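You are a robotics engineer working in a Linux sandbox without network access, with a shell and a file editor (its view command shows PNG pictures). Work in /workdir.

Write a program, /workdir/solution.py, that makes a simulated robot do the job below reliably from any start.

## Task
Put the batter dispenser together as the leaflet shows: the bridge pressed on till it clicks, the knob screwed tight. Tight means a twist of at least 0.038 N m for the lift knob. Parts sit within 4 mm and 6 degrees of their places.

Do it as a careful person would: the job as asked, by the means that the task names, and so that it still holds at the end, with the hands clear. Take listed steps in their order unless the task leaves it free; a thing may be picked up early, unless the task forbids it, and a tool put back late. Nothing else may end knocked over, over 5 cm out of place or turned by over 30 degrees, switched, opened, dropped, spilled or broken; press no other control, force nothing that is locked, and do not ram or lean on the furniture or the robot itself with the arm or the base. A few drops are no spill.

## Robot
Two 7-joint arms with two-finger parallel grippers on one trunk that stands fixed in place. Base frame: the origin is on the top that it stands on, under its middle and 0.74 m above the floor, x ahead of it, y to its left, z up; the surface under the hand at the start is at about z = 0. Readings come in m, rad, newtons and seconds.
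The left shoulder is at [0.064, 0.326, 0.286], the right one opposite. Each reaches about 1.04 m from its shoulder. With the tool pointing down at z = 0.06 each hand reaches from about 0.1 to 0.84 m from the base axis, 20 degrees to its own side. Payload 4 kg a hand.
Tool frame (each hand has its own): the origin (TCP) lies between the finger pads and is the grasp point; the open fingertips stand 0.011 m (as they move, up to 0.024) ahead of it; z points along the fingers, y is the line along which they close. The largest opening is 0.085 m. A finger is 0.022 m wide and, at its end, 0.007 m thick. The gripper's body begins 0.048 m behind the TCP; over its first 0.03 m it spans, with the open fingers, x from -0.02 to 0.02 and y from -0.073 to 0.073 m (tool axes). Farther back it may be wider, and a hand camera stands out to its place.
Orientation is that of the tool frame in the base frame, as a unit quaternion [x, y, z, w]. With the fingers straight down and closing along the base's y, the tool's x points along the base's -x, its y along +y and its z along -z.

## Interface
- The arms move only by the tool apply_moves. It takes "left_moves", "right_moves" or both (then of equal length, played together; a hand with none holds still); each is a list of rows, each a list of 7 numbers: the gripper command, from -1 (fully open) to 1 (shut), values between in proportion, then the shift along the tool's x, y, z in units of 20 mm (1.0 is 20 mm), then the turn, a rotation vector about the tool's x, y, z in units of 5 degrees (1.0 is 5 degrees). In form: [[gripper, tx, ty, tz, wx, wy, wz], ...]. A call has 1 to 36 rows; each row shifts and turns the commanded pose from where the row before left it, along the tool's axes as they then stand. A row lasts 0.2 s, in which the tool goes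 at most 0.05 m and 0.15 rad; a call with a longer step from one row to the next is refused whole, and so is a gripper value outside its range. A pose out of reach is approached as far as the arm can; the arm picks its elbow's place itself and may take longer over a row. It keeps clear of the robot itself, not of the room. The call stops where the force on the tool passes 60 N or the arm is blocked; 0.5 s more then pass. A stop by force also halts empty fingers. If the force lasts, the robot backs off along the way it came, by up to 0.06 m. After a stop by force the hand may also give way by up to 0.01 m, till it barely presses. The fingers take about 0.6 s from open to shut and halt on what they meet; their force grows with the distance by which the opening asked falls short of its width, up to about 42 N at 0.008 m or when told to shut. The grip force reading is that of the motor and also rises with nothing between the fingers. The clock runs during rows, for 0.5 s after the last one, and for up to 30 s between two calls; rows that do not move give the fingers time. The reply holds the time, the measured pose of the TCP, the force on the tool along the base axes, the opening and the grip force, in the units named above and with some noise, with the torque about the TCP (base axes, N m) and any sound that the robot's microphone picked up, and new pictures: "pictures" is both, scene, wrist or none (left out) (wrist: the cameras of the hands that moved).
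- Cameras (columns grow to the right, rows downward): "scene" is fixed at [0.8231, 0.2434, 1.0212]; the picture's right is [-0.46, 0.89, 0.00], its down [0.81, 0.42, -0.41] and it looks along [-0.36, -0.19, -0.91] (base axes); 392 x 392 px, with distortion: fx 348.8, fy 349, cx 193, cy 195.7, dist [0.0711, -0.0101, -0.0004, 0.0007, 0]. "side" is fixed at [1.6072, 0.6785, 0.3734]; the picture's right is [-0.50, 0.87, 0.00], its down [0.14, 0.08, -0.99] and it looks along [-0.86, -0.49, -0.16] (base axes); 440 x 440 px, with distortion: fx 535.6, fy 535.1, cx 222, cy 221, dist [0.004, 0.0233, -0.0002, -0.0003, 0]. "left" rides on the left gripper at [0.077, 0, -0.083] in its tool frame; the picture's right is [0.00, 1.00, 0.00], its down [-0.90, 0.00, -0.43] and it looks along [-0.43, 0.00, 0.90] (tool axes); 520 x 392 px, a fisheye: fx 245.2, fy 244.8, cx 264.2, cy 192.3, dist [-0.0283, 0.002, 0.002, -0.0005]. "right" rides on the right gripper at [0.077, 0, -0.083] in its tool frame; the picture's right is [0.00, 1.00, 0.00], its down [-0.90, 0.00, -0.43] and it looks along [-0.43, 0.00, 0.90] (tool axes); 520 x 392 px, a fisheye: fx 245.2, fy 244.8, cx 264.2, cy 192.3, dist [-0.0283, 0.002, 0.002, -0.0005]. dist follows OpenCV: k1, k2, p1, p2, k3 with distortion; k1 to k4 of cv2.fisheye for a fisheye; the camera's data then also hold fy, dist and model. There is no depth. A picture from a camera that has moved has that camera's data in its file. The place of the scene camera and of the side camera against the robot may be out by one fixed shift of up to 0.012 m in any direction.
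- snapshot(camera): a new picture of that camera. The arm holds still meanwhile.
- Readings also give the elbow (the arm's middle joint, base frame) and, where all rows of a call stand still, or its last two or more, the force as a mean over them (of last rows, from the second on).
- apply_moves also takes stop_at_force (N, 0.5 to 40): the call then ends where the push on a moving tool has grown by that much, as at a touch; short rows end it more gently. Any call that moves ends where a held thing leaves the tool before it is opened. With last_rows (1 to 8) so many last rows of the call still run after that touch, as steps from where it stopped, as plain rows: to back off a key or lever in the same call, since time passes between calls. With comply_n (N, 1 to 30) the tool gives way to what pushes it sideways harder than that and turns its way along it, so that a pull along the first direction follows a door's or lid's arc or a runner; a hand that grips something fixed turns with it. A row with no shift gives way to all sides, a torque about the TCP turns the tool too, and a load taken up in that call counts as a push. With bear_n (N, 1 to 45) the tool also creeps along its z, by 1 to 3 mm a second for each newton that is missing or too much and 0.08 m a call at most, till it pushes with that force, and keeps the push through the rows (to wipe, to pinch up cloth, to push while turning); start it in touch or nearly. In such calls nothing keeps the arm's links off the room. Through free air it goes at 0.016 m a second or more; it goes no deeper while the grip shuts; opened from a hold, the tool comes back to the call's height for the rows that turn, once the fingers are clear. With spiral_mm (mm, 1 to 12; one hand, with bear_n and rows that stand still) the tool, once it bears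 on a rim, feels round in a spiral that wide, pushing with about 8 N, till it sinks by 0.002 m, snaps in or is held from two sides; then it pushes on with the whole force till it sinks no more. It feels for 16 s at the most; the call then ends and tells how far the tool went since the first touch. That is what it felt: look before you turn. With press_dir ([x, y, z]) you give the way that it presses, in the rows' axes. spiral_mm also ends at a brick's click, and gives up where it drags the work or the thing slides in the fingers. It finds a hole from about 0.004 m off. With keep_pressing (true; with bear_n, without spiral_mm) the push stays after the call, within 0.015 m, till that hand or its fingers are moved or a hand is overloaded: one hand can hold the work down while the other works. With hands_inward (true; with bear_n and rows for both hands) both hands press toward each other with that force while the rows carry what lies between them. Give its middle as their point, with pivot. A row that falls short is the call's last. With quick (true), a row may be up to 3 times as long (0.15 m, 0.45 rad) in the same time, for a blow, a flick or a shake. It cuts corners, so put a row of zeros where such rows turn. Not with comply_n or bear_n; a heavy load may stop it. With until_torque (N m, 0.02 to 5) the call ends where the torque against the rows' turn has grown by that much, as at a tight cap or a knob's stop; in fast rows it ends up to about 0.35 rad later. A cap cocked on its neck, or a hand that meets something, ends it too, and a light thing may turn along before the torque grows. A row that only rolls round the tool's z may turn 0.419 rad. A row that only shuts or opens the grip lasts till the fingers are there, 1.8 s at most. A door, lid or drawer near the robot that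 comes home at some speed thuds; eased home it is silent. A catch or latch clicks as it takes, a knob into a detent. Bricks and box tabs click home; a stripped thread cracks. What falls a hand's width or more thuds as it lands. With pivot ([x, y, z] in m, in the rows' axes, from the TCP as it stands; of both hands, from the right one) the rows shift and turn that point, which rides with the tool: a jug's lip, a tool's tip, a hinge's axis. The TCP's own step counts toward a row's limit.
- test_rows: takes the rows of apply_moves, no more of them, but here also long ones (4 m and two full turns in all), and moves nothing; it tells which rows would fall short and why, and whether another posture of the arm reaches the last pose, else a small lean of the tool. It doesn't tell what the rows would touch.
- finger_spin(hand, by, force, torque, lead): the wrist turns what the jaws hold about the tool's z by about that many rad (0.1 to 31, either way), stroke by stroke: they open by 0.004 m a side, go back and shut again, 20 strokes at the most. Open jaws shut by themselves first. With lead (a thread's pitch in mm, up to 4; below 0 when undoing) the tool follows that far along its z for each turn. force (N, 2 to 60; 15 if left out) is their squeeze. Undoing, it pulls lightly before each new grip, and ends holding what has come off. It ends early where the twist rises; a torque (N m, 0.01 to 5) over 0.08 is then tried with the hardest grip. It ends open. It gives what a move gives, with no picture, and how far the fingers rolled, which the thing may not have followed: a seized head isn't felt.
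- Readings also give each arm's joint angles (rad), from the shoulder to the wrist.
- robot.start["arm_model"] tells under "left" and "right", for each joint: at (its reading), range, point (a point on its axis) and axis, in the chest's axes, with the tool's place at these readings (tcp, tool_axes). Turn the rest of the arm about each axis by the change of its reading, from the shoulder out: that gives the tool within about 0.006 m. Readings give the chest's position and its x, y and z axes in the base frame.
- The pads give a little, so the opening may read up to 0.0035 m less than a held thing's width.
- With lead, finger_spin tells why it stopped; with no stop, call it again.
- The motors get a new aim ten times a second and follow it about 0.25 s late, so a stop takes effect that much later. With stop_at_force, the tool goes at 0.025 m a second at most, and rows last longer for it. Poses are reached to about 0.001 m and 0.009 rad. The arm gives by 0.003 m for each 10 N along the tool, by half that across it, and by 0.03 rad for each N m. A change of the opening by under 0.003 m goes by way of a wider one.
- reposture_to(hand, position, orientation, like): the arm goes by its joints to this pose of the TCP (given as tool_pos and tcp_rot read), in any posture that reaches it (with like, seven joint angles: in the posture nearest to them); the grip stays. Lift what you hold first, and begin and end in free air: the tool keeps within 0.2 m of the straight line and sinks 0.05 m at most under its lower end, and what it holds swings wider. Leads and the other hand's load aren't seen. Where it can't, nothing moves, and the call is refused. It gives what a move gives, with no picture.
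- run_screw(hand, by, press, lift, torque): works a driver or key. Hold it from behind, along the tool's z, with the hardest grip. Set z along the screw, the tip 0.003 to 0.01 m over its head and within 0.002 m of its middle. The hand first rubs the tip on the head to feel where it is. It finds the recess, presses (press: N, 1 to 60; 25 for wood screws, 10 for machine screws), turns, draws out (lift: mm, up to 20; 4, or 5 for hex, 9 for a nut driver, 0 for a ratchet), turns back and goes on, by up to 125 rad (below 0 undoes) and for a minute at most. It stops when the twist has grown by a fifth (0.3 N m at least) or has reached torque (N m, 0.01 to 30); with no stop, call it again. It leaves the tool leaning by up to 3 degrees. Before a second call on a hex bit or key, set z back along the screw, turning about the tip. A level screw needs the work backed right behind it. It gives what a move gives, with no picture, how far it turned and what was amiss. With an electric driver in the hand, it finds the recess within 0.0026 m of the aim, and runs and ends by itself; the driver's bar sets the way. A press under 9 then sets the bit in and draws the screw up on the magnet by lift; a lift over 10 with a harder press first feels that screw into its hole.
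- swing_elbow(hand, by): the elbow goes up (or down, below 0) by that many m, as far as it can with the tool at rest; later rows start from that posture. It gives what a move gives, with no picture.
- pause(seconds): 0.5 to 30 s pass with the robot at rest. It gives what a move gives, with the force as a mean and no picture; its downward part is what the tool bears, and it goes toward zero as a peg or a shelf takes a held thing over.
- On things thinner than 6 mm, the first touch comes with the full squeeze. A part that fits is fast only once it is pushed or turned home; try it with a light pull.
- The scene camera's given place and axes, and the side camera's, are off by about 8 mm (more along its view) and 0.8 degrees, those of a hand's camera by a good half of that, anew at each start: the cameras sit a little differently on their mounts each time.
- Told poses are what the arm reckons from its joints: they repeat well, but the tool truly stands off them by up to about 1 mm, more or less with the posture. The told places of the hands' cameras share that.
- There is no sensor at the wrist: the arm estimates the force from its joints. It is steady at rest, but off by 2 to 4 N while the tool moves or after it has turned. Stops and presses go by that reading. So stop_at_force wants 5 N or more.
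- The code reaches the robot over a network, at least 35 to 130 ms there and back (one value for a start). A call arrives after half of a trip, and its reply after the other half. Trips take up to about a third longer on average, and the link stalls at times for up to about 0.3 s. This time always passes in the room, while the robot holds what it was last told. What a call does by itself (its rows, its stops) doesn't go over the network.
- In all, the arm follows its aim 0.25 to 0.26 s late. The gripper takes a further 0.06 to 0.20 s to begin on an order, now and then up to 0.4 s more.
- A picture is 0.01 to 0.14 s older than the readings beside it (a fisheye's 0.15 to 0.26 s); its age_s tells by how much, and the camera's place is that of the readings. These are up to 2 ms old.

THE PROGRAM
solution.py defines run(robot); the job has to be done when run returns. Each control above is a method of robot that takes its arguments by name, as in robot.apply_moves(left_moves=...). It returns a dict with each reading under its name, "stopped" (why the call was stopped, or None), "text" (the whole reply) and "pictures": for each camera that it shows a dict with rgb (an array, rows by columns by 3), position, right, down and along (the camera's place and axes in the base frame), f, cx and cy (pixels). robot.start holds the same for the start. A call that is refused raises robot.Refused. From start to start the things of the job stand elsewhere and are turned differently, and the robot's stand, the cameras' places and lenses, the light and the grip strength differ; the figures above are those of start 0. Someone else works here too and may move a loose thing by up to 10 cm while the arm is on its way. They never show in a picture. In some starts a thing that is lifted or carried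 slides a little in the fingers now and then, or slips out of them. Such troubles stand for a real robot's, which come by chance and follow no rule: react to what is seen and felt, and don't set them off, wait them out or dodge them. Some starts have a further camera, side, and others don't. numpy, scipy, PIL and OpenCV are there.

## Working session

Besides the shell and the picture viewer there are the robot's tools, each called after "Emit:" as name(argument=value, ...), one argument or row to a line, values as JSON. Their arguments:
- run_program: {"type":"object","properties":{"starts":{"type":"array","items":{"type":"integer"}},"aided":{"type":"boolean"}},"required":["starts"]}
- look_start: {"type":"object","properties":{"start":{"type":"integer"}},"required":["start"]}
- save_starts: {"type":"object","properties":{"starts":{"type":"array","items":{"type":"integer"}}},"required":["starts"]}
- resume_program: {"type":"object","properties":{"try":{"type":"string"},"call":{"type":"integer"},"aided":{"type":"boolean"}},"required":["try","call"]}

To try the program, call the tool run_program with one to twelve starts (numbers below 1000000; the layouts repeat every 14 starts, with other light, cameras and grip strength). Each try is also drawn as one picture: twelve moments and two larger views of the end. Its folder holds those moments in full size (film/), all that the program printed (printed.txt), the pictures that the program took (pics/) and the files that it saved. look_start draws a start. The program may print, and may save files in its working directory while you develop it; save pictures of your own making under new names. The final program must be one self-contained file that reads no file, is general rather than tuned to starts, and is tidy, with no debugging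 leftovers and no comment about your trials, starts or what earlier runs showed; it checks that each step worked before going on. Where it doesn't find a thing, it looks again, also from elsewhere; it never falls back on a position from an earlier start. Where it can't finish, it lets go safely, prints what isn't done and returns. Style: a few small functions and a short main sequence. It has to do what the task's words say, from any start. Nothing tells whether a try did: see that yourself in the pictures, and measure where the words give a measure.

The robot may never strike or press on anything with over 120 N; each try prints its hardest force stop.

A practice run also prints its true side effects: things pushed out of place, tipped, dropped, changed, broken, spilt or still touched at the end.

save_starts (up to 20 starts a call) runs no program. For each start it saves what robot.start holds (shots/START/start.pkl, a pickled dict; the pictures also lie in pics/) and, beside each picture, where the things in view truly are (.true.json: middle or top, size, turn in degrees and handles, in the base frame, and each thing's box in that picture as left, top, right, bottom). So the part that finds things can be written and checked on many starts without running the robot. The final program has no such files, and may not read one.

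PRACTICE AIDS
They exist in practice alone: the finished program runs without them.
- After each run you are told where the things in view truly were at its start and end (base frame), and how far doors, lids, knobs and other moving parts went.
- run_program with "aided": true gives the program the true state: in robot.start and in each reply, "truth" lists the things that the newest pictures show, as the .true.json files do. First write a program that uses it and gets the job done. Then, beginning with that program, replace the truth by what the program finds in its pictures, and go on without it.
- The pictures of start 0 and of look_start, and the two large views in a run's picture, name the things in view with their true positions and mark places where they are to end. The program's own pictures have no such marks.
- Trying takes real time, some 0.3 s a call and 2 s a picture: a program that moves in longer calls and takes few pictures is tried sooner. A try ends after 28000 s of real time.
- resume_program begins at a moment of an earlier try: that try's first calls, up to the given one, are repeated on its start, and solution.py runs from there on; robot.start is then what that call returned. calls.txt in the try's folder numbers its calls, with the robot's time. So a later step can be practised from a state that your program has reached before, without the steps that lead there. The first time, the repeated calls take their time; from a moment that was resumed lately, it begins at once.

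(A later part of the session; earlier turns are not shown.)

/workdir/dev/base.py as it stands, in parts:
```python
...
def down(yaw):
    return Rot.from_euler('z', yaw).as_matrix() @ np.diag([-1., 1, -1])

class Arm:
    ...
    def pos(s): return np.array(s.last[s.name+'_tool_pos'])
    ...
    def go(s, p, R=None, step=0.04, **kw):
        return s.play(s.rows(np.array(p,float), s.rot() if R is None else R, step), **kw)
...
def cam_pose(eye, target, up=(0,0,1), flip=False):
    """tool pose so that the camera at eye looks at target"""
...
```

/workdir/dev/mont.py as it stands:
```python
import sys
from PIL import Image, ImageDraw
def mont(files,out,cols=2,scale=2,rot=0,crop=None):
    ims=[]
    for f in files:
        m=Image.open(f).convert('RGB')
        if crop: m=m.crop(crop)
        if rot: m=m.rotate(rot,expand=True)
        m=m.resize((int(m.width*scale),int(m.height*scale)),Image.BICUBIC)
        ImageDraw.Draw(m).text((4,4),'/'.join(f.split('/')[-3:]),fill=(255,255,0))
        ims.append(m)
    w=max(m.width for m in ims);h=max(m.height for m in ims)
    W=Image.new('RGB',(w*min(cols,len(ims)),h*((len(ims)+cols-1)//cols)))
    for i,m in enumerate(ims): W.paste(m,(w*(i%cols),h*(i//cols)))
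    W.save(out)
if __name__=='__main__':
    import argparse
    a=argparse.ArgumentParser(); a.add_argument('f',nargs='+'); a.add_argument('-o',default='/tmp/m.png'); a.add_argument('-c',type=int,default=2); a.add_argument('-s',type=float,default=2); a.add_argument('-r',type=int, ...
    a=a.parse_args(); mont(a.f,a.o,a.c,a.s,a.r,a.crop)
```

View /workdir/runs/003_start13/film.png

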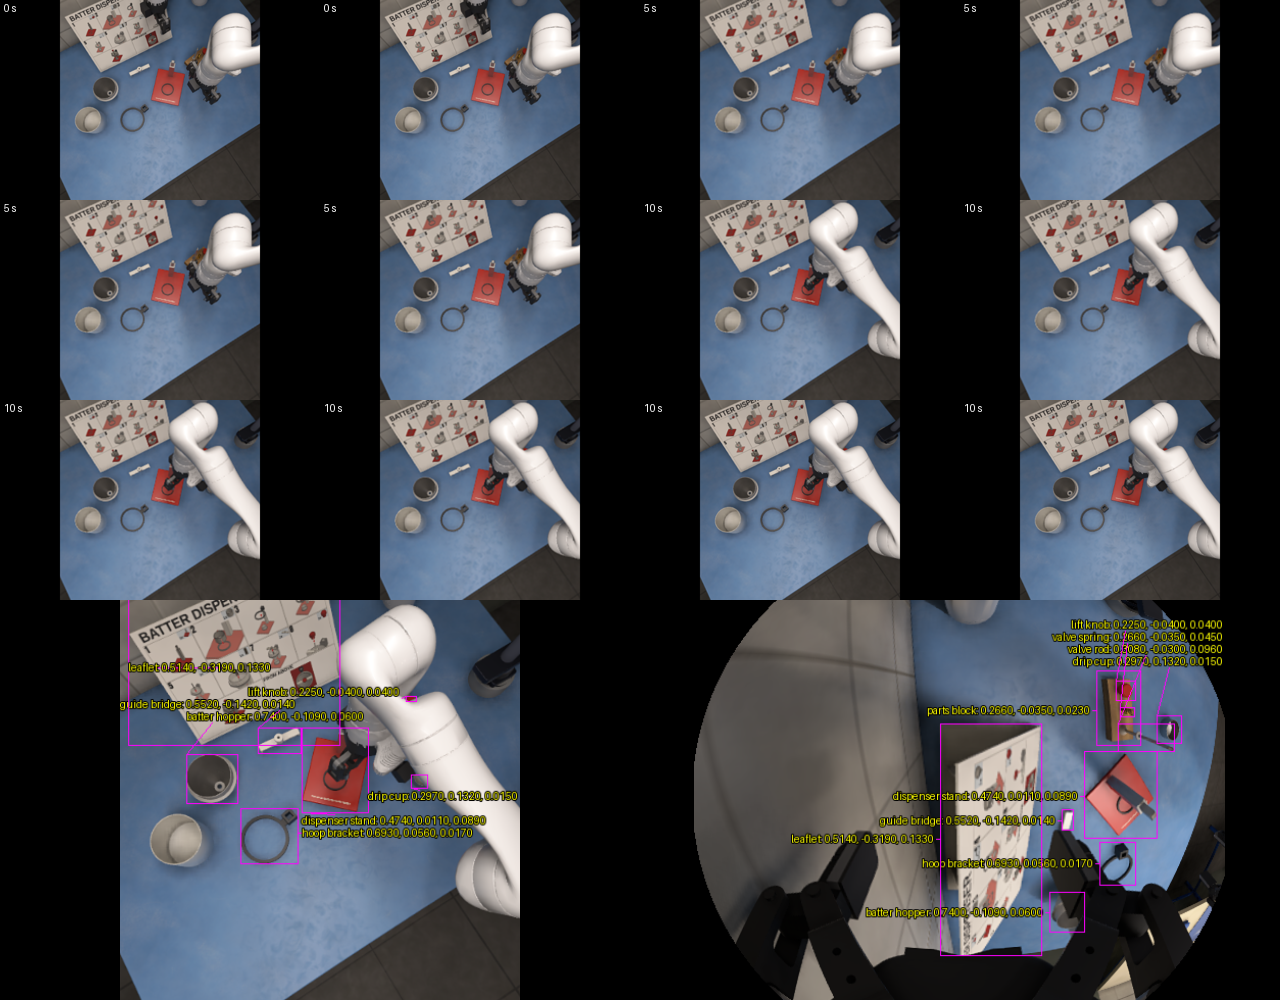

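```bash
cd /workdir; cat > dev/kin.py <<'EOF'
import pickle, numpy as np
from scipy.spatial.transform import Rotation as Rot
np.set_printoptions(precision=4,suppress=True)
def fk(m,q):
    R=np.eye(3); t=np.zeros(3); pts=[];ax=[]
    for p,a,q0,qi in zip(m['point'],m['axis'],m['at'],q):
        p=np.array(p);a=np.array(a)
        pts.append(R@p+t); ax.append(R@a)
        Ri=Rot.from_rotvec(a*(qi-q0)).as_matrix()
        t=t+R@(p-Ri@p); R=R@Ri
    return np.array(pts),np.array(ax),R@np.array(m['tcp'])+t,R@np.array(m['tool_axes']).T
if __name__=='__main__':
  for s in (0,9):
    st=pickle.load(open(f'shots/{s}/start.pkl','rb'))
    for h in ('left','right'):
        pts,ax,p,R=fk(st['arm_model'][h],np.zeros(7))
        print(s,h); print(np.c_[pts,ax]); print(p); print(R)
EOF
python3 dev/kin.py
```

```text
0 left
[[ 0.06    0.33   -0.1283  0.      0.     -1.    ]
 [ 0.0599  0.3354  0.     -0.0001  1.      0.    ]
 [ 0.06    0.3417  0.2103 -0.0001  0.      1.    ]
 [ 0.06    0.3354  0.4208 -0.0001  1.      0.0001]
 [ 0.06    0.329   0.6293 -0.0001 -0.0001  1.    ]
 [ 0.0599  0.3288  0.7351 -0.      1.      0.0001]
 [ 0.0598  0.3286  0.9026 -0.0002 -0.0001  1.    ]]
[0.0598 0.3286 1.0446]
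[[-1.      0.0001 -0.0002]
 [-0.0001 -1.     -0.0001]
 [-0.0002 -0.0001  1.    ]]
0 right
[[ 0.06   -0.33   -0.1283  0.      0.      1.    ]
 [ 0.06   -0.3354  0.     -0.      1.      0.    ]
 [ 0.06   -0.3418  0.2105 -0.0001  0.     -1.    ]
 [ 0.06   -0.3354  0.4208  0.      1.      0.    ]
 [ 0.0601 -0.329   0.6292 -0.0001 -0.     -1.    ]
 [ 0.0601 -0.3289  0.7352  0.      1.      0.    ]
 [ 0.0601 -0.3287  0.9027 -0.      0.0001 -1.    ]]
[ 0.0601 -0.3288  1.0447]
[[-1.     -0.      0.    ]
 [ 0.     -1.     -0.0001]
 [ 0.     -0.0001  1.    ]]
9 left
[[ 0.06    0.33   -0.1283  0.      0.     -1.    ]
 [ 0.06    0.3354 -0.      0.      1.      0.    ]
 [ 0.06    0.3417  0.2104  0.     -0.      1.    ]
 [ 0.06    0.3354  0.4208 -0.      1.     -0.    ]
 [ 0.06    0.329   0.6292  0.0001 -0.      1.    ]
 [ 0.06    0.3288  0.7351  0.      1.      0.0001]
 [ 0.06    0.3287  0.9026  0.0002 -0.      1.    ]]
[0.0601 0.3287 1.0446]
[[-1.      0.      0.0002]
 [-0.     -1.     -0.    ]
 [ 0.0002 -0.      1.    ]]
9 right
[[ 0.06   -0.33   -0.1283  0.      0.      1.    ]
 [ 0.06   -0.3354  0.     -0.      0.9999  0.    ]
 [ 0.06   -0.3418  0.2104  0.      0.     -1.    ]
 [ 0.06   -0.3354  0.4208 -0.      1.     -0.    ]
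 [ 0.06   -0.329   0.6293  0.0001 -0.0001 -1.    ]
 [ 0.06   -0.3288  0.7352  0.      1.     -0.0001]
 [ 0.06   -0.3286  0.9027  0.0001 -0.0002 -1.    ]]
[ 0.0599 -0.3286  1.0447]
[[-1.      0.0001 -0.0001]
 [-0.0001 -1.      0.0002]
 [-0.0001  0.0002  1.    ]]
```

```bash
cd /workdir; cat >> dev/base.py <<'EOF'

def Rz(a): return Rot.from_euler('z',a).as_matrix()
def Ry(a): return Rot.from_euler('y',a).as_matrix()
def posture(name,p,R):
    s=1 if name=='left' else -1
    w=np.array(p)-0.3095*R[:,2]-np.array([0.06,0.33*s,0.2857])
    d=np.linalg.norm(w); az=np.arctan2(w[1],w[0])
    c=(d*d-0.4208**2-0.3143**2)/(2*0.4208*0.3143)
    q4=np.arccos(np.clip(c,-1,1))
    q2=np.arctan2(np.hypot(w[0],w[1]),w[2])-np.arctan2(0.3143*np.sin(q4),0.4208+0.3143*np.cos(q4))
    a,b,c=Rot.from_matrix((Rz(az)@Ry(q2+q4)).T@R@Rz(np.pi)).as_euler('ZYZ')
    return np.array([-s*az,q2,0,q4,s*a,b,s*c])
def swing(arm,p,R):
    q=posture(arm.name,p,R)
    t0=arm.last['t']
    r=arm.robot.reposture_to(hand=arm.name,position=[float(v) for v in p],orientation=[float(v) for v in Rot.from_matrix(R).as_quat()],like=[float(v) for v in q])
    arm.last=r
    print('swing',np.round(q,2),r[arm.name+'_joint angles'],r[arm.name+'_elbow'],np.round(np.array(r[arm.name+'_tool_pos'])-p,4),r['t'],r['stopped'])
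    return r
EOF
cat dev/base.py > solution.py; cat >> solution.py <<'EOF'

def run(robot):
    a = Arm(robot,'right'); l = Arm(robot,'left')
    log=[]
    def shot(arm,tag):
        arm.last=robot.pause(seconds=0.5)
        r=robot.snapshot(camera=arm.name)
        log.append((tag,arm.name,r['pictures'][arm.name],{k:v for k,v in arm.last.items() if k!='pictures'}))
        print(tag,arm.last[arm.name+'_tool_pos'],arm.last[arm.name+'_joint angles'],arm.last[arm.name+'_elbow'])
        pickle.dump(log,open('log.pkl','wb'))
    def view(arm,tag,c,d,az,el,safe=0.3):
        c=np.array(c); az=np.radians(az); el=np.radians(el)
        v=np.array([np.cos(az)*np.cos(el),np.sin(az)*np.cos(el),-np.sin(el)])
        p,R=cam_pose(c-v*d,c,flip=True)
        try:
            q=arm.pos(); q[2]=max(q[2],safe); arm.go(q)
            swing(arm,np.array([p[0],p[1],max(p[2],safe)]),R)
            arm.go(p,R)
            shot(arm,tag)
        except robot.Refused as e: print('REFUSED',e)
    swing(a,np.array([0.3,-0.2,0.45]),down(0))
    S=[0.474,0.011]
    for az in (-90,0,90,180):
        view(l,'stand',[*S,0.05],0.33,az,68,0.28)
    view(l,'post',[0.43,-0.035,0.17],0.16,-90,75,0.28)
    view(l,'post',[0.43,-0.035,0.15],0.18,-70,50,0.28)
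    view(l,'cup',[0.297,0.132,0.02],0.17,-10,70,0.25)
    view(l,'cup',[0.297,0.132,0.02],0.17,-120,55,0.25)
    view(l,'hoop',[0.693,0.056,0.02],0.2,-60,70,0.25)
    view(l,'hoop',[0.693,0.056,0.02],0.2,-90,55,0.25)
    view(l,'hoop',[0.64,0.046,0.03],0.15,-90,75,0.25)
    view(l,'hopper',[0.74,-0.109,0.08],0.24,-60,58,0.3)
    view(l,'hopper',[0.74,-0.109,0.06],0.26,-70,40,0.3)
    view(l,'bridge',[0.552,-0.142,0.015],0.17,-90,70,0.3)
    view(l,'bridge',[0.552,-0.142,0.015],0.18,-40,60,0.3)
    view(l,'block',[0.266,-0.035,0.05],0.28,-90,70,0.3)
    view(l,'block',[0.24,-0.04,0.05],0.19,-90,50,0.3)
    view(l,'rod',[0.308,-0.03,0.1],0.22,-90,40,0.3)
    view(l,'rodtop',[0.308,-0.03,0.18],0.14,-90,55,0.3)
EOF
```

```text
(no output)
```

Emit:
run_program(
  starts=[13],
)

```text
start 13: the program ran to its end; ended at 186 s after 87 calls; force stops 0; side effects: none; picture: runs/004_start13/film.png
truly, at the start (base frame, m): dispenser stand middle [0.474, 0.011, 0.089], turned 136.0 degrees; drip cup middle [0.297, 0.132, 0.015], turned -70.0 degrees; hoop bracket middle [0.693, 0.056, 0.017], turned 100.0 degrees; batter hopper middle [0.74, -0.109, 0.06], turned -27.0 degrees; valve rod middle [0.308, -0.03, 0.096], turned -173.0 degrees; valve spring middle [0.266, -0.035, 0.045], turned -173.0 degrees; guide bridge middle [0.552, -0.142, 0.014], turned -5.0 degrees; lift knob middle [0.225, -0.04, 0.04], turned -173.0 degrees; leaflet middle [0.514, -0.319, 0.133], turned 177.0 degrees; parts block middle [0.266, -0.035, 0.023], turned -173.0 degrees
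truly, at the end (base frame, m): dispenser stand middle [0.484, 0.084, 0.089], turned 131.0 degrees; drip cup middle [0.297, 0.132, 0.015], turned -70.0 degrees; hoop bracket middle [0.693, 0.056, 0.017], turned 100.0 degrees; batter hopper middle [0.74, -0.109, 0.06], turned -27.0 degrees; valve rod middle [0.308, -0.03, 0.096], turned -173.0 degrees; valve spring middle [0.266, -0.035, 0.045], turned -173.0 degrees; guide bridge middle [0.552, -0.142, 0.014], turned -5.0 degrees; lift knob middle [0.225, -0.04, 0.04], turned -173.0 degrees; parts block middle [0.266, -0.035, 0.023], turned -173.0 degrees; leaflet middle [0.514, -0.319, 0.133], turned 177.0 degrees
.08 -1.46] [0.503, 0.068, 0.003, 2.002, -0.188, 1.086, -1.452] [0.0881, 0.3209, 0.7061] [-0.0001  0.0001 -0.0003] 100.3 None
cup [0.3017, 0.1391, 0.0904] [0.464, 0.393, -0.044, 2.272, -0.316, 0.499, -1.274] [0.206, 0.263, 0.6749]
REFUSED it found no way there; nothing moved
swing [ 0.3   0.99  0.    0.46 -0.16  1.64 -1.89] [0.309, 0.99, 0.044, 0.459, -0.195, 1.648, -1.874] [0.3968, 0.228, 0.517] [ 0.0001  0.0008 -0.0002] 109.9 None
hoop [0.6931, 0.0799, 0.1149] [0.305, 1.031, 0.009, 0.803, -0.173, 1.264, -1.822] [0.406, 0.2269, 0.502]
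swing [ 0.56  1.17  0.    0.07  0.17  2.   -2.07] [0.56, 1.159, 0.087, 0.087, 0.087, 1.988, -2.059] [0.39, 0.1289, 0.454] [-0.0002 -0.0002 -0.0002] 115.6 None
hoop [0.6403, 0.0245, 0.0801] [0.559, 1.127, 0.007, 0.709, 0.15, 1.405, -2.155] [0.3851, 0.1329, 0.467]
REFUSED it found no way there; nothing moved
swing [ 0.36  0.92  0.    0.53 -0.32  1.42 -2.28] [0.353, 0.92, -0.038, 0.524, -0.291, 1.415, -2.286] [0.376, 0.2197, 0.541] [-0.0002 -0.0003 -0.0006] 123.7 None
hopper [0.7079, -0.0201, 0.1843] [0.354, 0.939, -0.017, 0.852, -0.347, 1.089, -2.161] [0.3799, 0.2172, 0.5342]
REFUSED it found no way there; nothing moved
swing [0.77 0.98 0.   0.31 0.01 1.78 3.07] [0.747, 0.979, -0.131, 0.316, 0.122, 1.77, 3.051] [0.3199, 0.097, 0.521] [-0.0001 -0.0003 -0.0003] 144.7 None
bridge [0.5466, -0.1366, 0.0944] [0.721, 1.012, -0.117, 0.911, 0.117, 1.148, 3.016] [0.3311, 0.0988, 0.5091]
swing [ 1.06  0.28  0.    1.55  0.05  1.39 -2.64] [1.065, 0.283, 0.014, 1.55, 0.04, 1.391, -2.625] [0.1218, 0.23, 0.6901] [-0.0004 -0.0003  0.0001] 166.5 None
block [0.2664, -0.0074, 0.2229] [1.07, 0.354, 0.016, 1.712, 0.049, 1.164, -2.649] [0.135, 0.2051, 0.681]
swing [ 0.98  0.06  0.    1.86 -0.17  1.02 -2.47] [0.972, 0.058, 0.005, 1.861, -0.169, 1.016, -2.466] [0.0781, 0.313, 0.7059] [ 0.0009  0.0002 -0.0002] 171.5 None
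block [0.239, -0.013, 0.1348] [0.934, 0.319, -0.049, 2.178, -0.29, 0.452, -2.3] [0.1432, 0.2272, 0.6851]
swing [ 0.59  0.03  0.    1.95 -0.43  0.96 -1.95] [0.742, 0.021, 0.155, 1.958, -0.438, 0.962, -1.943] [0.0711, 0.328, 0.706] [0.     0.0002 0.0004] 178.1 None
rod [0.308, 0.0338, 0.1977] [0.698, 0.176, 0.122, 2.173, -0.648, 0.651, -1.658] [0.1209, 0.2861, 0.7001]
swing [ 0.91  0.24  0.    1.61 -0.11  1.16 -2.44] [0.904, 0.244, -0.002, 1.614, -0.112, 1.154, -2.442] [0.1269, 0.2541, 0.694] [ 0.0002  0.0002 -0.0003] 183.8 None
rodtop [0.3074, -0.0394, 0.2259] [0.899, 0.314, -0.009, 1.773, -0.126, 0.927, -2.403] [0.1451, 0.2322, 0.6861]
```

```bash
cd /workdir; head -c 3000 runs/004_start13/printed.txt; ls runs/004_start13 runs/004_start13/pics | tr '\n' ' '; python3 dev/mont.py $(ls runs/004_start13/pics/*_left.png | sed -n 2,10p) -c 3 -s 1.25 -o /tmp/m1.png
```

```text
swing [ 0.5  -0.09  0.    1.48 -0.    1.75  2.65] [0.456, -0.089, -0.03, 1.487, -0.003, 1.742, 2.653] [0.0279, -0.351, 0.705] [-0.0004 -0.0002 -0.0003] 2.8 None
swing [ 0.6   0.49  0.    1.31  0.05  1.38 -2.19] [0.62, 0.487, 0.03, 1.304, 0.037, 1.389, -2.168] [0.2231, 0.2201, 0.6581] [-0.0002 -0.0003  0.0002] 17.8 None
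stand [0.4744, 0.0633, 0.2683] [0.621, 0.487, 0.033, 1.34, 0.037, 1.342, -2.176] [0.224, 0.2199, 0.6571]
swing [ 0.7   0.47  0.    1.33 -0.04  1.39  2.45] [0.653, 0.473, -0.065, 1.328, -0.012, 1.386, 2.433] [0.215, 0.218, 0.6599] [0.0005 0.0004 0.0001] 34.5 None
stand [0.4213, 0.0106, 0.2686] [0.654, 0.478, -0.068, 1.356, -0.01, 1.353, 2.429] [0.2172, 0.2171, 0.659]
swing [ 0.7   0.59  0.    1.14 -0.05  1.38  0.87] [0.693, 0.586, -0.014, 1.136, -0.044, 1.381, 0.873] [0.243, 0.186, 0.636] [0.0001 0.     0.    ] 42.5 None
stand [0.4743, -0.0405, 0.2681] [0.696, 0.593, -0.012, 1.162, -0.037, 1.349, 0.869] [0.2439, 0.1829, 0.6349]
swing [ 0.62  0.6   0.    1.11  0.04  1.38 -0.63] [0.62, 0.602, 0.009, 1.108, 0.026, 1.381, -0.613] [0.2571, 0.1959, 0.6331] [0.0005 0.     0.    ] 50.3 None
stand [0.5252, 0.0109, 0.2688] [0.628, 0.604, 0.014, 1.14, 0.033, 1.349, -0.628] [0.2571, 0.194, 0.6321]
swing [ 0.87  0.67  0.    0.99  0.12  1.61 -2.45] [0.892, 0.672, 0.049, 0.995, 0.089, 1.613, -2.423] [0.2291, 0.129, 0.615] [-0.0002 -0.      0.0005] 59.0 None
post [0.4302, -0.054, 0.2288] [0.88, 0.696, 0.023, 1.117, 0.105, 1.468, -2.449] [0.2362, 0.1249, 0.6089]
swing [ 0.68  0.33  0.    1.58 -0.15  1.02 -2.54] [0.702, 0.332, 0.028, 1.574, -0.161, 1.026, -2.527] [0.1678, 0.2459, 0.684] [0.0003 0.0001 0.0005] 64.6 None
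post [0.4226, -0.016, 0.2266] [0.689, 0.38, 0.019, 1.689, -0.188, 0.862, -2.485] [0.1841, 0.2342, 0.6759]
swing [ 0.64  0.15  0.    1.89 -0.05  1.18  2.7 ] [0.602, 0.154, -0.04, 1.89, -0.037, 1.182, 2.688] [0.1161, 0.298, 0.7022] [-0.0003 -0.0004  0.0002] 83.3 None
cup [0.3075, 0.1302, 0.0898] [0.602, 0.445, -0.037, 2.149, -0.052, 0.637, 2.724] [0.2119, 0.2321, 0.666]
swing [ 0.5   0.07  0.    2.   -0.19  1.08 -1.46] [0.503, 0.068, 0.003, 2.002, -0.188, 1.086, -1.452] [0.0881, 0.3209, 0.7061] [-0.0001  0.0001 -0.0003] 100.3 None
cup [0.3017, 0.1391, 0.0904] [0.464, 0.393, -0.044, 2.272, -0.316, 0.499, -1.274] [0.206, 0.263, 0.6749]
REFUSED it found no way there; nothing moved
swing [ 0.3   0.99  0.    0.46 -0.16  1.64 -1.89] [0.309, 0.99, 0.044, 0.459, -0.195, 1.648, -1.874] [0.3968, 0.228, 0.517] [ 0.0001  0.0008 -0.0002] 109.9 None
hoop [0.6931, 0.0799, 0.1149] [0.305, 1.031, 0.009, 0.803, -0.173, 1.264, -1.822] [0.406, 0.2269, 0.502]
swing [ 0.56  1.17  0.    0.07  0.17  2.   -2.07] [0.56, 1.159, 0.087, 0.087, 0.087, 1.988, -2.059] [0.39, 0.1289, 0.454] [-0.0002 -0.0002 -0.0002] 115.6 None
hoop [0.6403, 0.0245, 0.0801] [0.559, 1.127, 0.007, 0.709, 0.15, 1.405, -2.155] [0.3851, 0.1329, 0.467]
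REFUSED it found no way there; nothing moved
swing [ 0.36  0.92  0.    0.53 -0.32  1.42 -2.28] [0.353, 0.92, -0.038, 0.524, -0.291, 1.415, -2.2runs/004_start13: calls.txt film film.png log.pkl pics printed.txt solution.py  runs/004_start13/pics: 000_left.json 000_left.png 000_right.json 000_right.png 000_scene.json 000_scene.png 000_side.json 000_side.png 007_left.json 007_left.png 013_left.json 013_left.png 019_left.json 019_left.png 025_left.json 025_left.png 031_left.json 031_left.png 037_left.json 037_left.png 043_left.json 043_left.png 049_left.json 049_left.png 057_left.json 057_left.png 063_left.json 063_left.png 071_left.json 071_left.png 079_left.json 079_left.png 085_left.json 085_left.png 090_left.json 090_left.png 096_left.json 096_left.png 102_left.json 102_left.png 
```

View /tmp/m1.png

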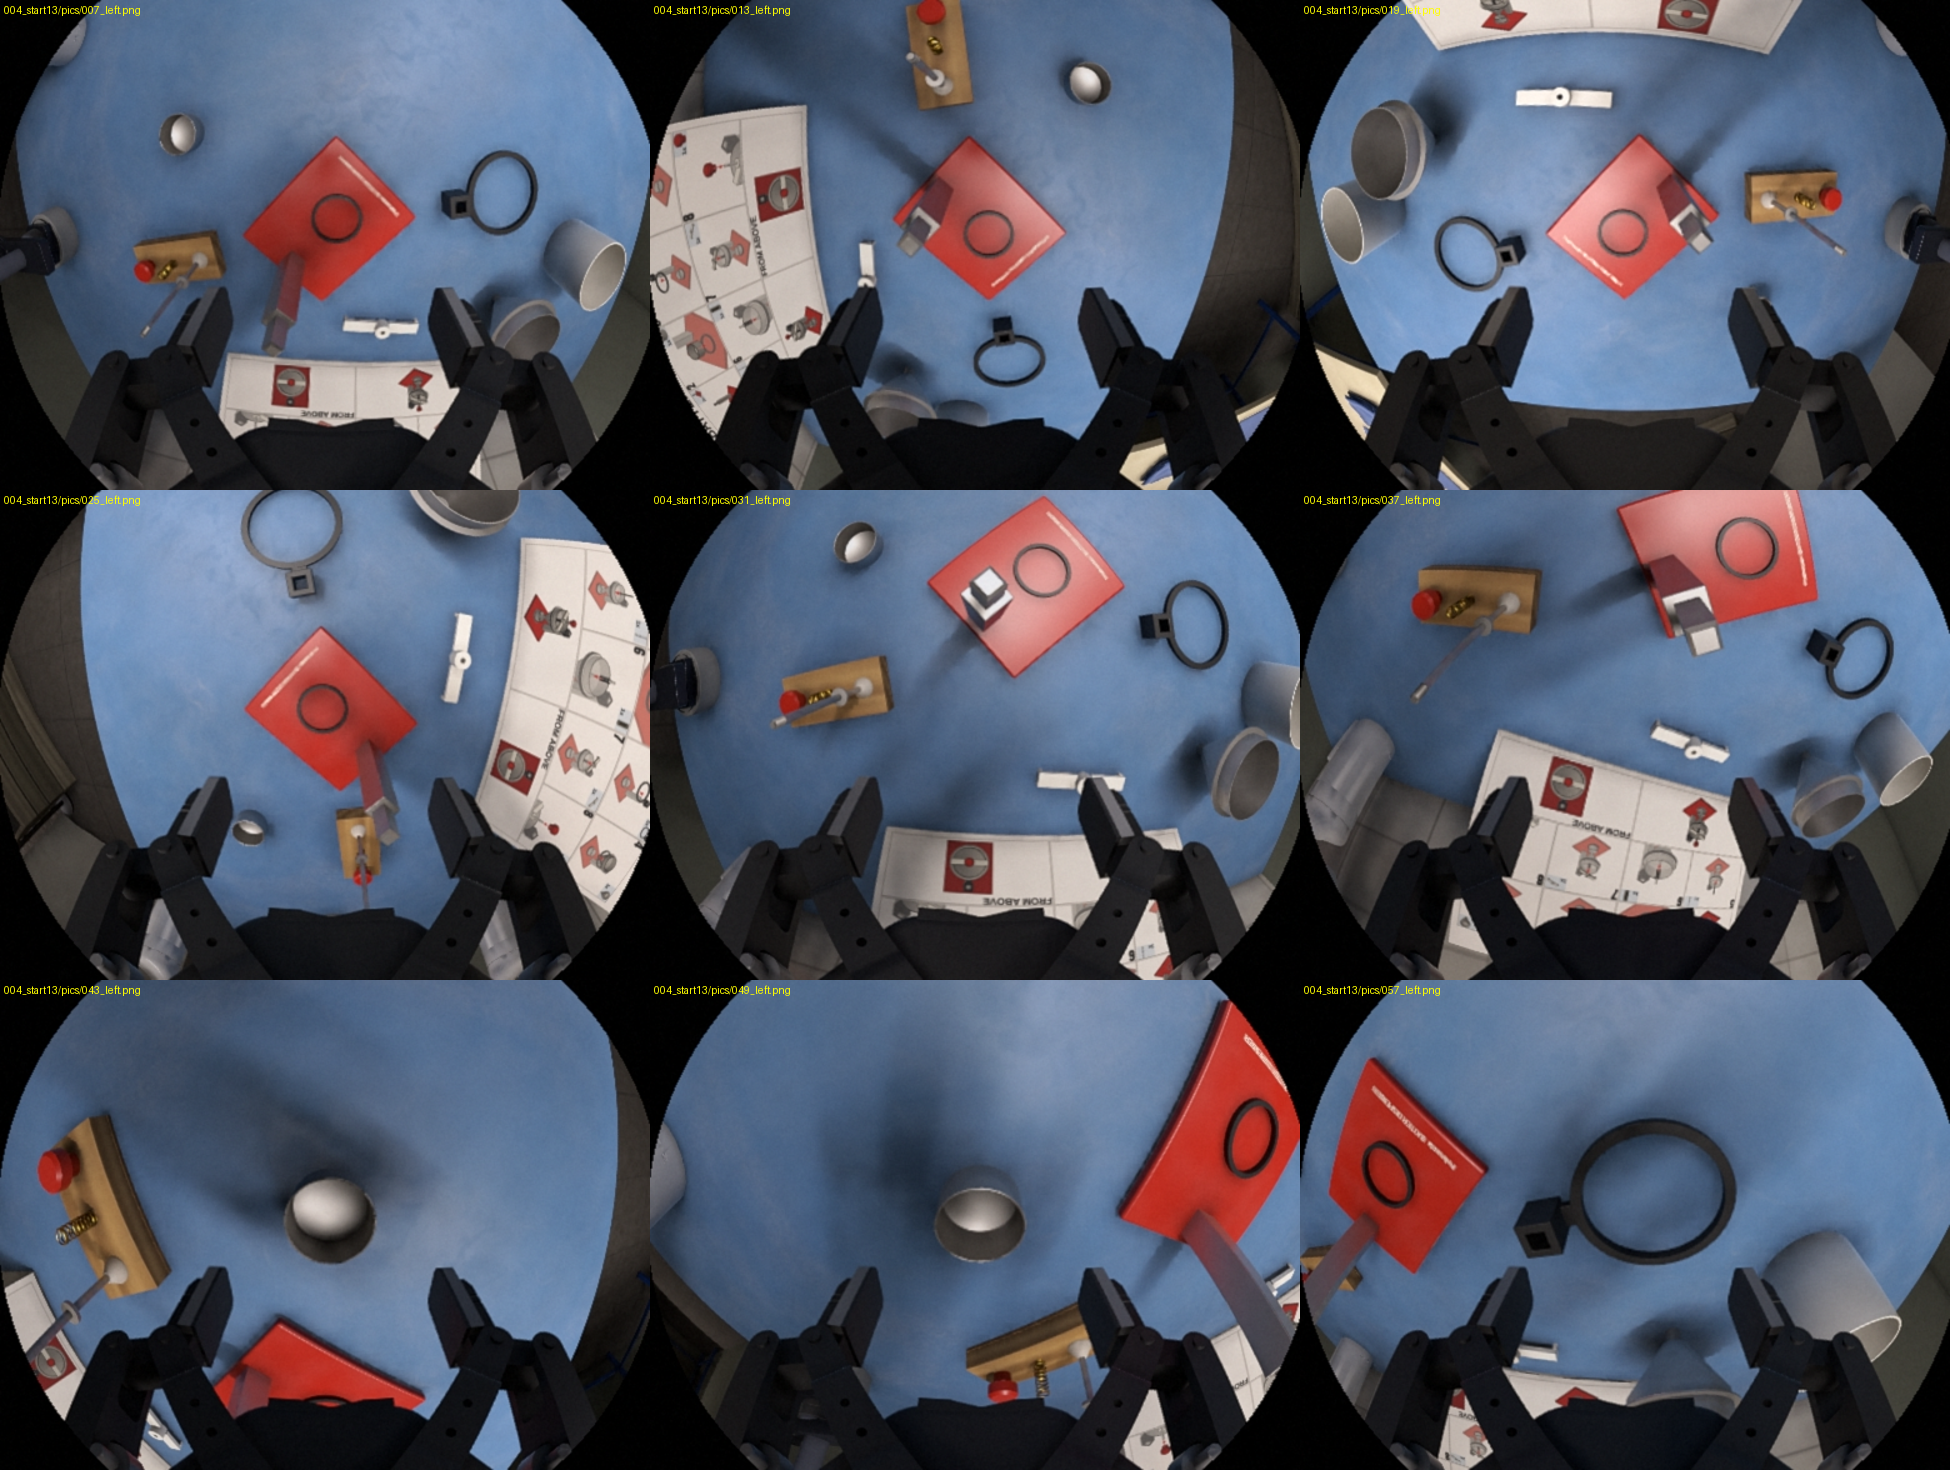

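```bash
cd /workdir; P=runs/004_start13/pics; python3 dev/mont.py $P/{063,071,079,090,096,102}_left.png -c 3 -s 2.2 --crop 115 20 415 320 -o /tmp/m1.png
```

```text
(no output)
```

View /tmp/m1.png

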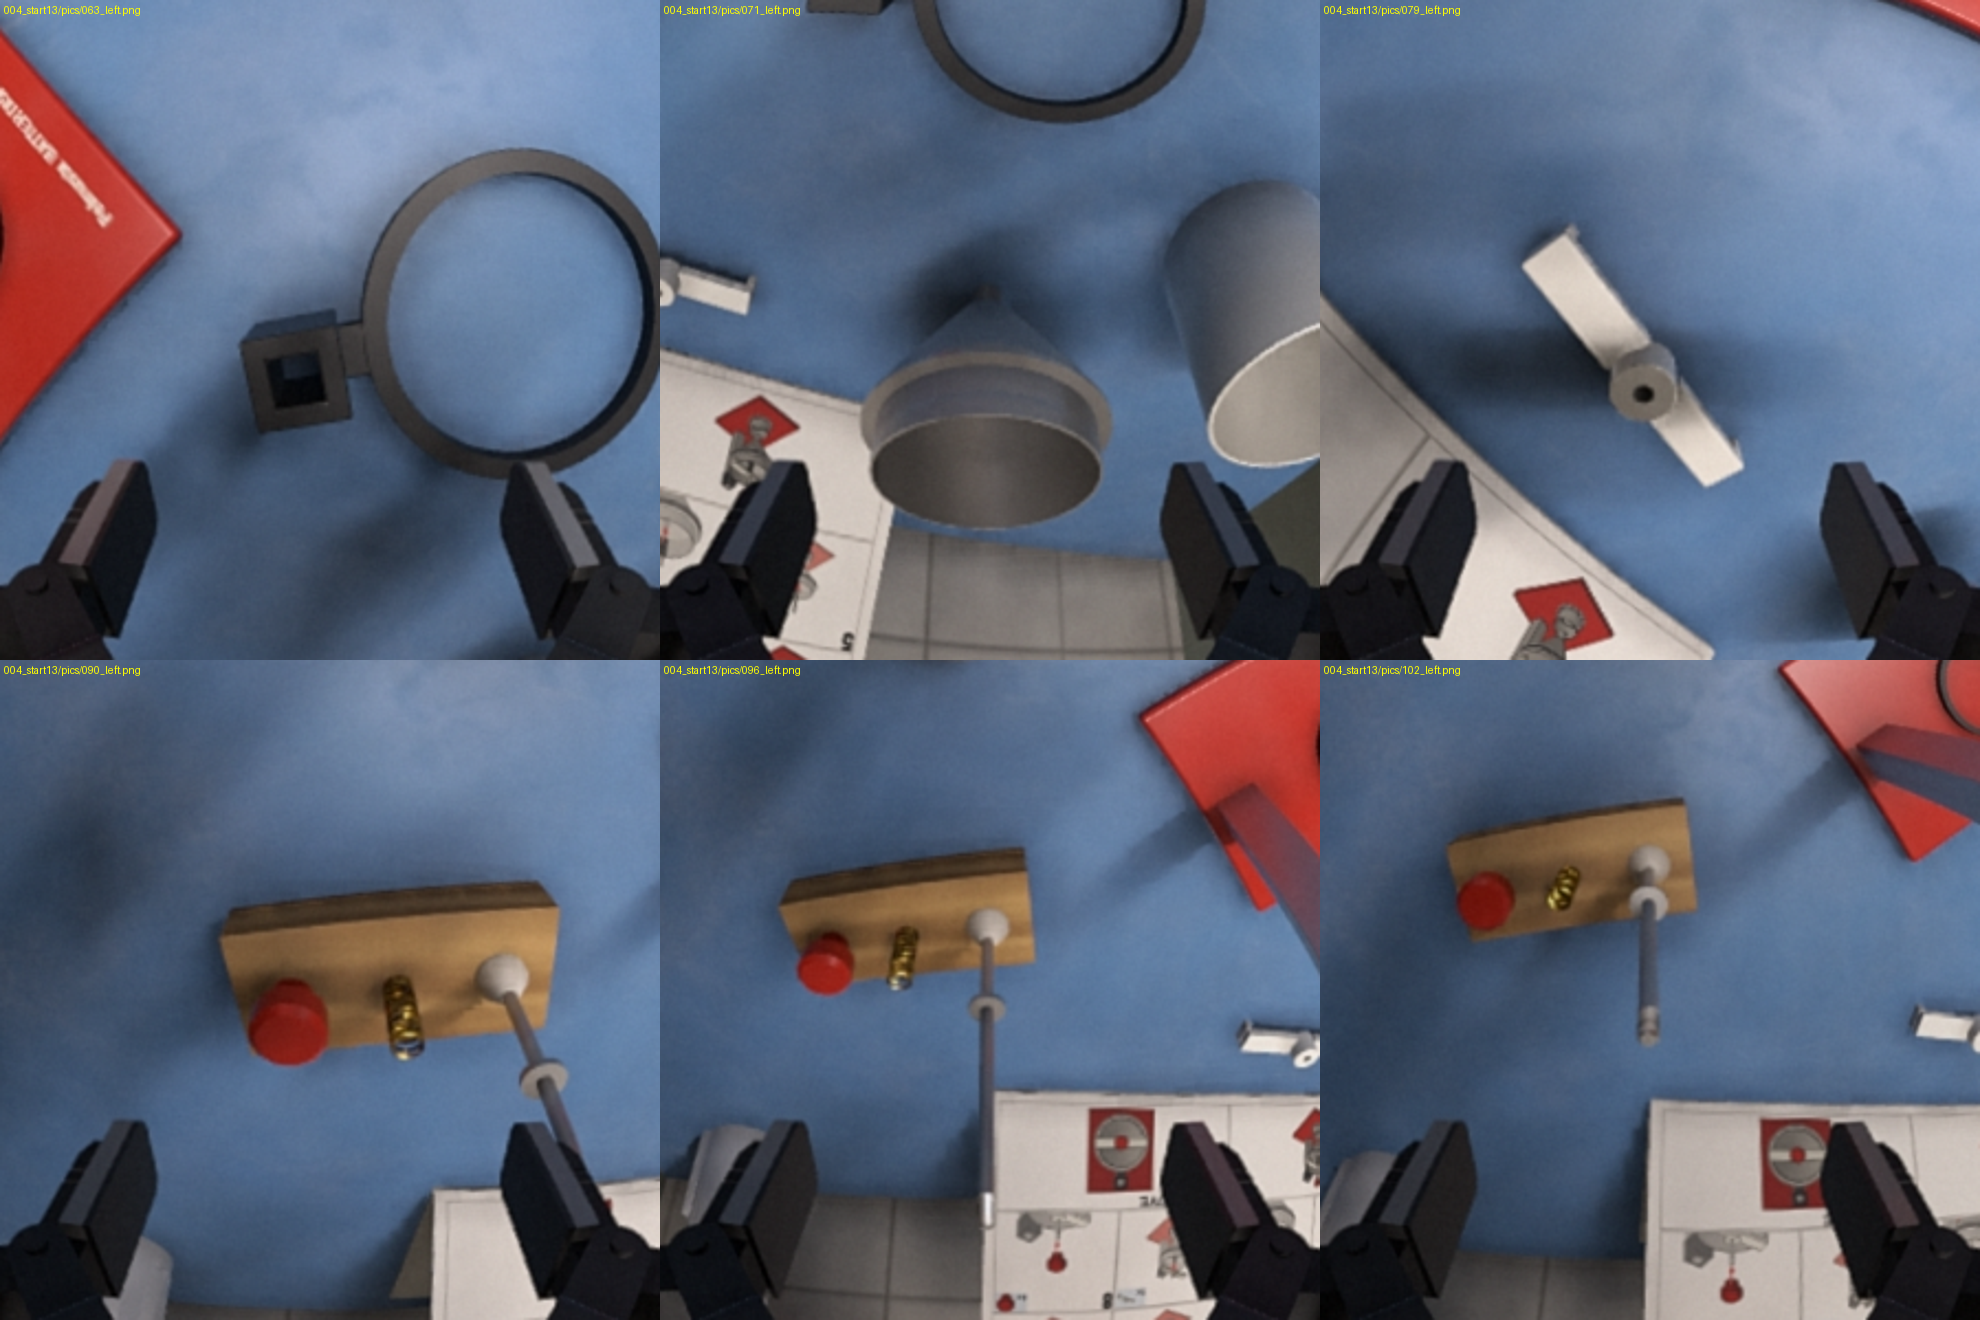

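```bash
cd /workdir; cat > dev/vis0.py <<'EOF'
import numpy as np, cv2, json, pickle
from scipy.spatial.transform import Rotation as Rot
np.set_printoptions(precision=4,suppress=True,linewidth=160)
Z=np.array([0,0,1.])
def turn(v): return Rot.from_rotvec(v).as_matrix()
class View:
    def __init__(s,pic,mount=None):
        s.pic=pic; s.mount=np.zeros(6) if mount is None else mount
        s.img=cv2.GaussianBlur(pic['rgb'].astype(np.float32),(0,0),0.6)
        s.axes=Rot.from_matrix(np.array([pic['right'],pic['down'],pic['along']]).T).as_matrix()
    def frame(s,mount=None):
        m=s.mount if mount is None else mount
        return s.axes@turn(m[3:]), np.array(s.pic['position'])+s.axes@m[:3]
    def project(s,P,mount=None):
        R,t=s.frame(mount); c=(P-t)@R; pic=s.pic; k=pic['dist']
        r=np.hypot(c[...,0],c[...,1])+1e-12
        if pic['model']=='fisheye':
            a=np.arctan2(r,c[...,2]); d=a*np.polyval([k[3],k[2],k[1],k[0],1],a*a)
        else:
            a=r/np.maximum(c[...,2],1e-3); d=a*np.polyval([k[4],k[1],k[0],1],a*a)
        return c[...,:2]*(d/r)[...,None]*[pic['f'],pic['fy']]+[pic['cx'],pic['cy']]
    def ray(s,uv):
        pic=s.pic;k=pic['dist']
        x=(np.array(uv,float)-[pic['cx'],pic['cy']])/[pic['f'],pic['fy']]; d=np.linalg.norm(x,axis=-1)+1e-12; a=d
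        for _ in range(8): a=d/np.polyval([k[3],k[2],k[1],k[0],1],a*a)
        c=np.concatenate([x*(np.sin(a)/d)[...,None],np.cos(a)[...,None]],-1)
        R,t=s.frame(); return t,c@R.T
    def on_plane(s,uv,z):
        t,d=s.ray(uv); return t+d*((z-t[2])/d[...,2])[...,None]
def tri(obs):
    A=np.zeros((3,3));b=np.zeros(3)
    for v,uv in obs:
        t,d=v.ray(uv); M=np.eye(3)-np.outer(d,d); A+=M;b+=M@t
    return np.linalg.solve(A,b)
# edges: (P,T,N1,N2)
def circle(r,z,side=1,face=1,c=(0,0),step=0.004):
    n=max(12,int(2*np.pi*r/step)); a=np.arange(n)*2*np.pi/n
    e=np.c_[np.cos(a),np.sin(a),0*a]
    return np.stack([e*r+[c[0],c[1],z],np.cross(Z,e),e*side,np.tile(Z*face,(n,1))],1)
def circ(r,z,side=1,face=1,c=(0,0),n=40):
    a=np.arange(n)*2*np.pi/n
    e=np.c_[np.cos(a),np.sin(a),0*a]
    return np.stack([e*r+[c[0],c[1],z],np.cross(Z,e),e*side,np.tile(Z*face,(n,1))],1)
def line(p,q,n1,n2,n=8):
    p,q=np.array(p,float),np.array(q,float); f=(np.arange(n)+1)/(n+1)
    t=(q-p)/np.linalg.norm(q-p)
    return np.stack([p+np.outer(f,q-p),*(np.tile(v,(n,1)) for v in (t,n1,n2))],1)
def rect(hx,hy,z,side=1,face=1,c=(0,0),n=8):
    out=[]
    for e in np.array([[1,0,0],[0,1,0],[-1,0,0],[0,-1,0.]]):
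        t=np.cross(Z,e); h=np.array([hx,hy,0]); o=np.array([c[0],c[1],z])
        out.append(line(o+(e-t)*h,o+(e+t)*h,e*side,Z*face,n))
    return np.concatenate(out)
def uprights(hx,hy,z0,z1,c=(0,0),n=6):
    return np.concatenate([line([c[0]+sx*hx,c[1]+sy*hy,z0],[c[0]+sx*hx,c[1]+sy*hy,z1],[sx,0,0],[0,sy,0],n) for sx in(-1,1) for sy in(-1,1)])
def flanks(r0,z0,r1,z1,eye,c=(0,0),n=8):
    d=eye[:2]-c; D=np.linalg.norm(d); k=(r1-r0)/(z1-z0)
    a=np.arccos(np.clip((r0+k*(eye[2]-z0))/D,-1,1)); b=np.arctan2(d[1],d[0]); out=[]
    for s in(-1,1):
        e=np.array([np.cos(b+s*a),np.sin(b+s*a),0]); o=np.array([c[0],c[1],0])
        out.append(line(o+e*r0+Z*z0,o+e*r1+Z*z1,[*(d/D),0],[*(d/D),0],n))
    return np.concatenate(out)
def sample(img,uv):
    return cv2.remap(img,uv[...,0].astype(np.float32),uv[...,1].astype(np.float32),cv2.INTER_CUBIC,borderMode=cv2.BORDER_REPLICATE)
def seek(v,uv,nrm,reach):
    s=np.arange(-reach-1.5,reach+1.51,0.5)
    prof=sample(v.img,uv[:,None]+s[None,:,None]*nrm[:,None])
    g=np.linalg.norm(prof[:,2:]-prof[:,:-2],axis=2); s=s[1:-1]
    peak=(g[:,1:-1]>=g[:,:-2])&(g[:,1:-1]>g[:,2:])
    sc=np.where(peak,np.minimum(g[:,1:-1],30)**0.5*np.exp(-(s[1:-1]/reach)**2),0)
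    i=sc.argmax(1)+1; r=np.arange(len(uv)); a,b,c=g[r,i-1],g[r,i],g[r,i+1]
    off=s[i]+0.25*(a-c)/np.minimum(a-2*b+c,-1e-6)
    return off,np.where(sc.max(1)>0,b,0)
def place(E,pose):
    R=turn([pose[4],pose[5],0])@turn(Z*pose[3]); E=E@R.T; E[:,0]+=pose[:3]; return E
def draw(v,E,scale=3,mount=None,img=None):
    im=cv2.resize(v.pic['rgb'],None,fx=scale,fy=scale,interpolation=cv2.INTER_CUBIC) if img is None else img
    eye=v.frame(mount)[1]; d=eye-E[:,0]; vis=((E[:,2]*d).sum(1)>0)|((E[:,3]*d).sum(1)>0)
    for u in v.project(E[vis,0],mount): cv2.circle(im,(int((u[0]+.5)*scale),int((u[1]+.5)*scale)),1,(0,255,0),-1)
    return im
def solve(items,x0,sig,reaches=(8,6,4,3,2,1.5,1.5)):
    """items: list of (view, fn(x, eye)->(edges, mount))"""
    keys=list(x0); x=np.array([x0[k] for k in keys],float); xp=x.copy(); sg=np.array([sig[k] for k in keys])
    D=lambda x:dict(zip(keys,x))
    for reach in reaches:
        J=[];r=[];W=[]
        for v,fn in items:
            E,m=fn(D(x),v); eye=v.frame(m)[1]; d=eye-E[:,0]; d/=np.linalg.norm(d,axis=1)[:,None]
            uv=v.project(E[:,0],m); t=v.project(E[:,0]+1e-4*E[:,1],m)-uv; t/=np.linalg.norm(t,axis=1)[:,None]; n=t[:,::-1]*[1,-1]
            vis=(((E[:,2]*d).sum(1)>0.02)|((E[:,3]*d).sum(1)>0.02))&(uv[:,1]>4)&(uv[:,1]<330)&(np.hypot(*(uv-[264,192]).T)<245)
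            off,g=seek(v,uv,n,reach); w=vis*np.clip((g-3)/12,0,1)/(1+(off/(0.35*reach))**2)
            Jv=np.zeros((len(E),len(x)))
            for j in range(len(x)):
                xx=x.copy(); xx[j]+=1e-5; E2,m2=fn(D(xx),v); Jv[:,j]=((v.project(E2[:,0],m2)-uv)*n).sum(1)/1e-5
            J.append(Jv);r.append(off);W.append(w)
        J,r,W=map(np.concatenate,(J,r,W))
        H=J.T@(J*W[:,None])+np.diag(1/sg**2)
        x=x+np.linalg.solve(H,J.T@(W*r)+(xp-x)/sg**2)
    print('rms',np.sqrt((W*r*r).sum()/W.sum()),'n',W.sum())
    return D(x),D(np.sqrt(np.diag(np.linalg.inv(H))))
EOF
cat > dev/m1.py <<'EOF'
from vis0 import *
log=pickle.load(open('../runs/004_start13/log.pkl','rb'))
V=[View(l[2]) for l in log]; print([l[0] for l in log])
M=['m%d'%i for i in range(6)]
def stand(x,pre=''):
    E=np.concatenate([rect(x['hx'],x['hy'],x['t'],n=14),rect(x['hx'],x['hy'],0,face=0,n=14),
      circ(x['ro'],x['rz'],c=(0,x['ry'])),circ(x['ri'],x['rz'],-1,c=(0,x['ry'])),
      uprights(x['pw'],x['pw'],x['t'],x['sh'],(0,x['py']),10),rect(x['pw'],x['pw'],x['sh'],c=(0,x['py']),n=4),
      rect(x['tw'],x['tw'],x['top'],c=(0,x['py']),n=4),uprights(x['tw'],x['tw'],x['sh'],x['top'],(0,x['py']),4)])
    return place(E,np.array([x[pre+'x'],x[pre+'y'],0,x[pre+'a'],0,0])),np.array([x[k] for k in M])
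def hoop(x):
    E=np.concatenate([circ(x['Ro'],x['Rz']),circ(x['Ri'],x['Rz'],-1),circ(x['Ro'],0,face=0),circ(x['Ri'],0,-1,face=0),
      rect(x['Sw'],x['Sw'],x['Sh'],c=(0,x['Sy']),n=5),rect(x['Hw'],x['Hw'],x['Sh'],-1,c=(0,x['Sy']),n=4),uprights(x['Sw'],x['Sw'],0,x['Sh'],(0,x['Sy']),4)])
    return place(E,np.array([x['Hx'],x['Hy'],0,x['Ha'],0,0])),np.array([x[k] for k in M])
x=dict(hx=.07,hy=.085,t=.01,ro=.031,ri=.027,rz=.014,ry=-.018,pw=.012,sh=.15,py=.06,tw=.008,top=.178,x=.474,y=.011,a=np.radians(136),bx=.484,by=.084,ba=np.radians(131),
  Ro=.059,Ri=.05,Rz=.01,Sw=.016,Sh=.034,Sy=.078,Hw=.009,Hx=.693+.0175*.985,Hy=.056+.0175*.17,Ha=np.radians(100),**{k:0 for k in M})
sig={k:1e-6 for k in x}
for k in M: sig[k]=.01
for k in ['x','y','a','bx','by','ba','Hx','Hy','Ha']: sig[k]=.002
items=[(v,lambda x,v:stand(x)) for v in V[:4]]+[(v,lambda x,v:stand(x,'b')) for v in V[4:6]]+[(V[i],lambda x,v:hoop(x)) for i in (0,1,2,4,5,8,9)]
x,e=solve(items,x,sig,(10,8,6,6))
for k in sig: sig[k]=max(sig[k],.003)
x,e=solve(items,x,sig,(6,6,4,4,3,3,2,2,1.5,1.5))
for k in x: print(k,round(x[k]*1000,2),round(e[k]*1000,2),end=' | ')
pickle.dump(x,open('/tmp/x1.pkl','wb'))
ims=[]
for i,c in ((2,(200,60)),(4,(200,0)),(5,(200,0)),(9,(200,70))):
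    im=draw(V[i],*[stand(x,'b' if i>3 else '')[0]],4,stand(x)[1]); im=draw(V[i],hoop(x)[0],4,stand(x)[1],im)
    ims.append(im[c[1]*4:c[1]*4+720,c[0]*4-20:c[0]*4+780])
cv2.imwrite('/tmp/m1.png',np.vstack([np.hstack(ims[:2]),np.hstack(ims[2:])])[...,::-1])
EOF
cd dev; time python3 m1.py
```

```text
['stand', 'stand', 'stand', 'stand', 'post', 'post', 'cup', 'cup', 'hoop', 'hoop', 'hopper', 'bridge', 'block', 'block', 'rod', 'rodtop']
rms 1.0606206857693445 n 1877.9078130265298
rms 0.2659736768878087 n 1829.2527625396401
hx 70.1 0.15 | hy 85.25 0.18 | t 8.9 0.5 | ro 31.13 0.11 | ri 25.44 0.11 | rz 13.44 0.44 | ry -14.78 0.18 | pw 11.68 0.08 | sh 146.45 0.7 | py 65.2 0.17 | tw 7.07 0.07 | top 175.24 0.36 | x 473.23 0.12 | y 11.19 0.12 | a 2375.94 1.53 | bx 483.27 0.22 | by 84.08 0.24 | ba 2290.16 1.74 | Ro 58.81 0.11 | Ri 50.7 0.1 | Rz 8.25 0.23 | Sw 13.86 0.1 | Sh 33.02 0.29 | Sy 79.98 0.17 | Hw 7.24 0.13 | Hx 709.57 0.17 | Hy 59.58 0.17 | Ha 1747.51 1.59 | m0 -0.15 0.22 | m1 0.86 0.25 | m2 -4.92 0.3 | m3 -7.6 0.64 | m4 2.22 0.62 | m5 -1.09 0.56 | 
real	0m6.939s
user	0m8.135s
sys	0m0.209s
```

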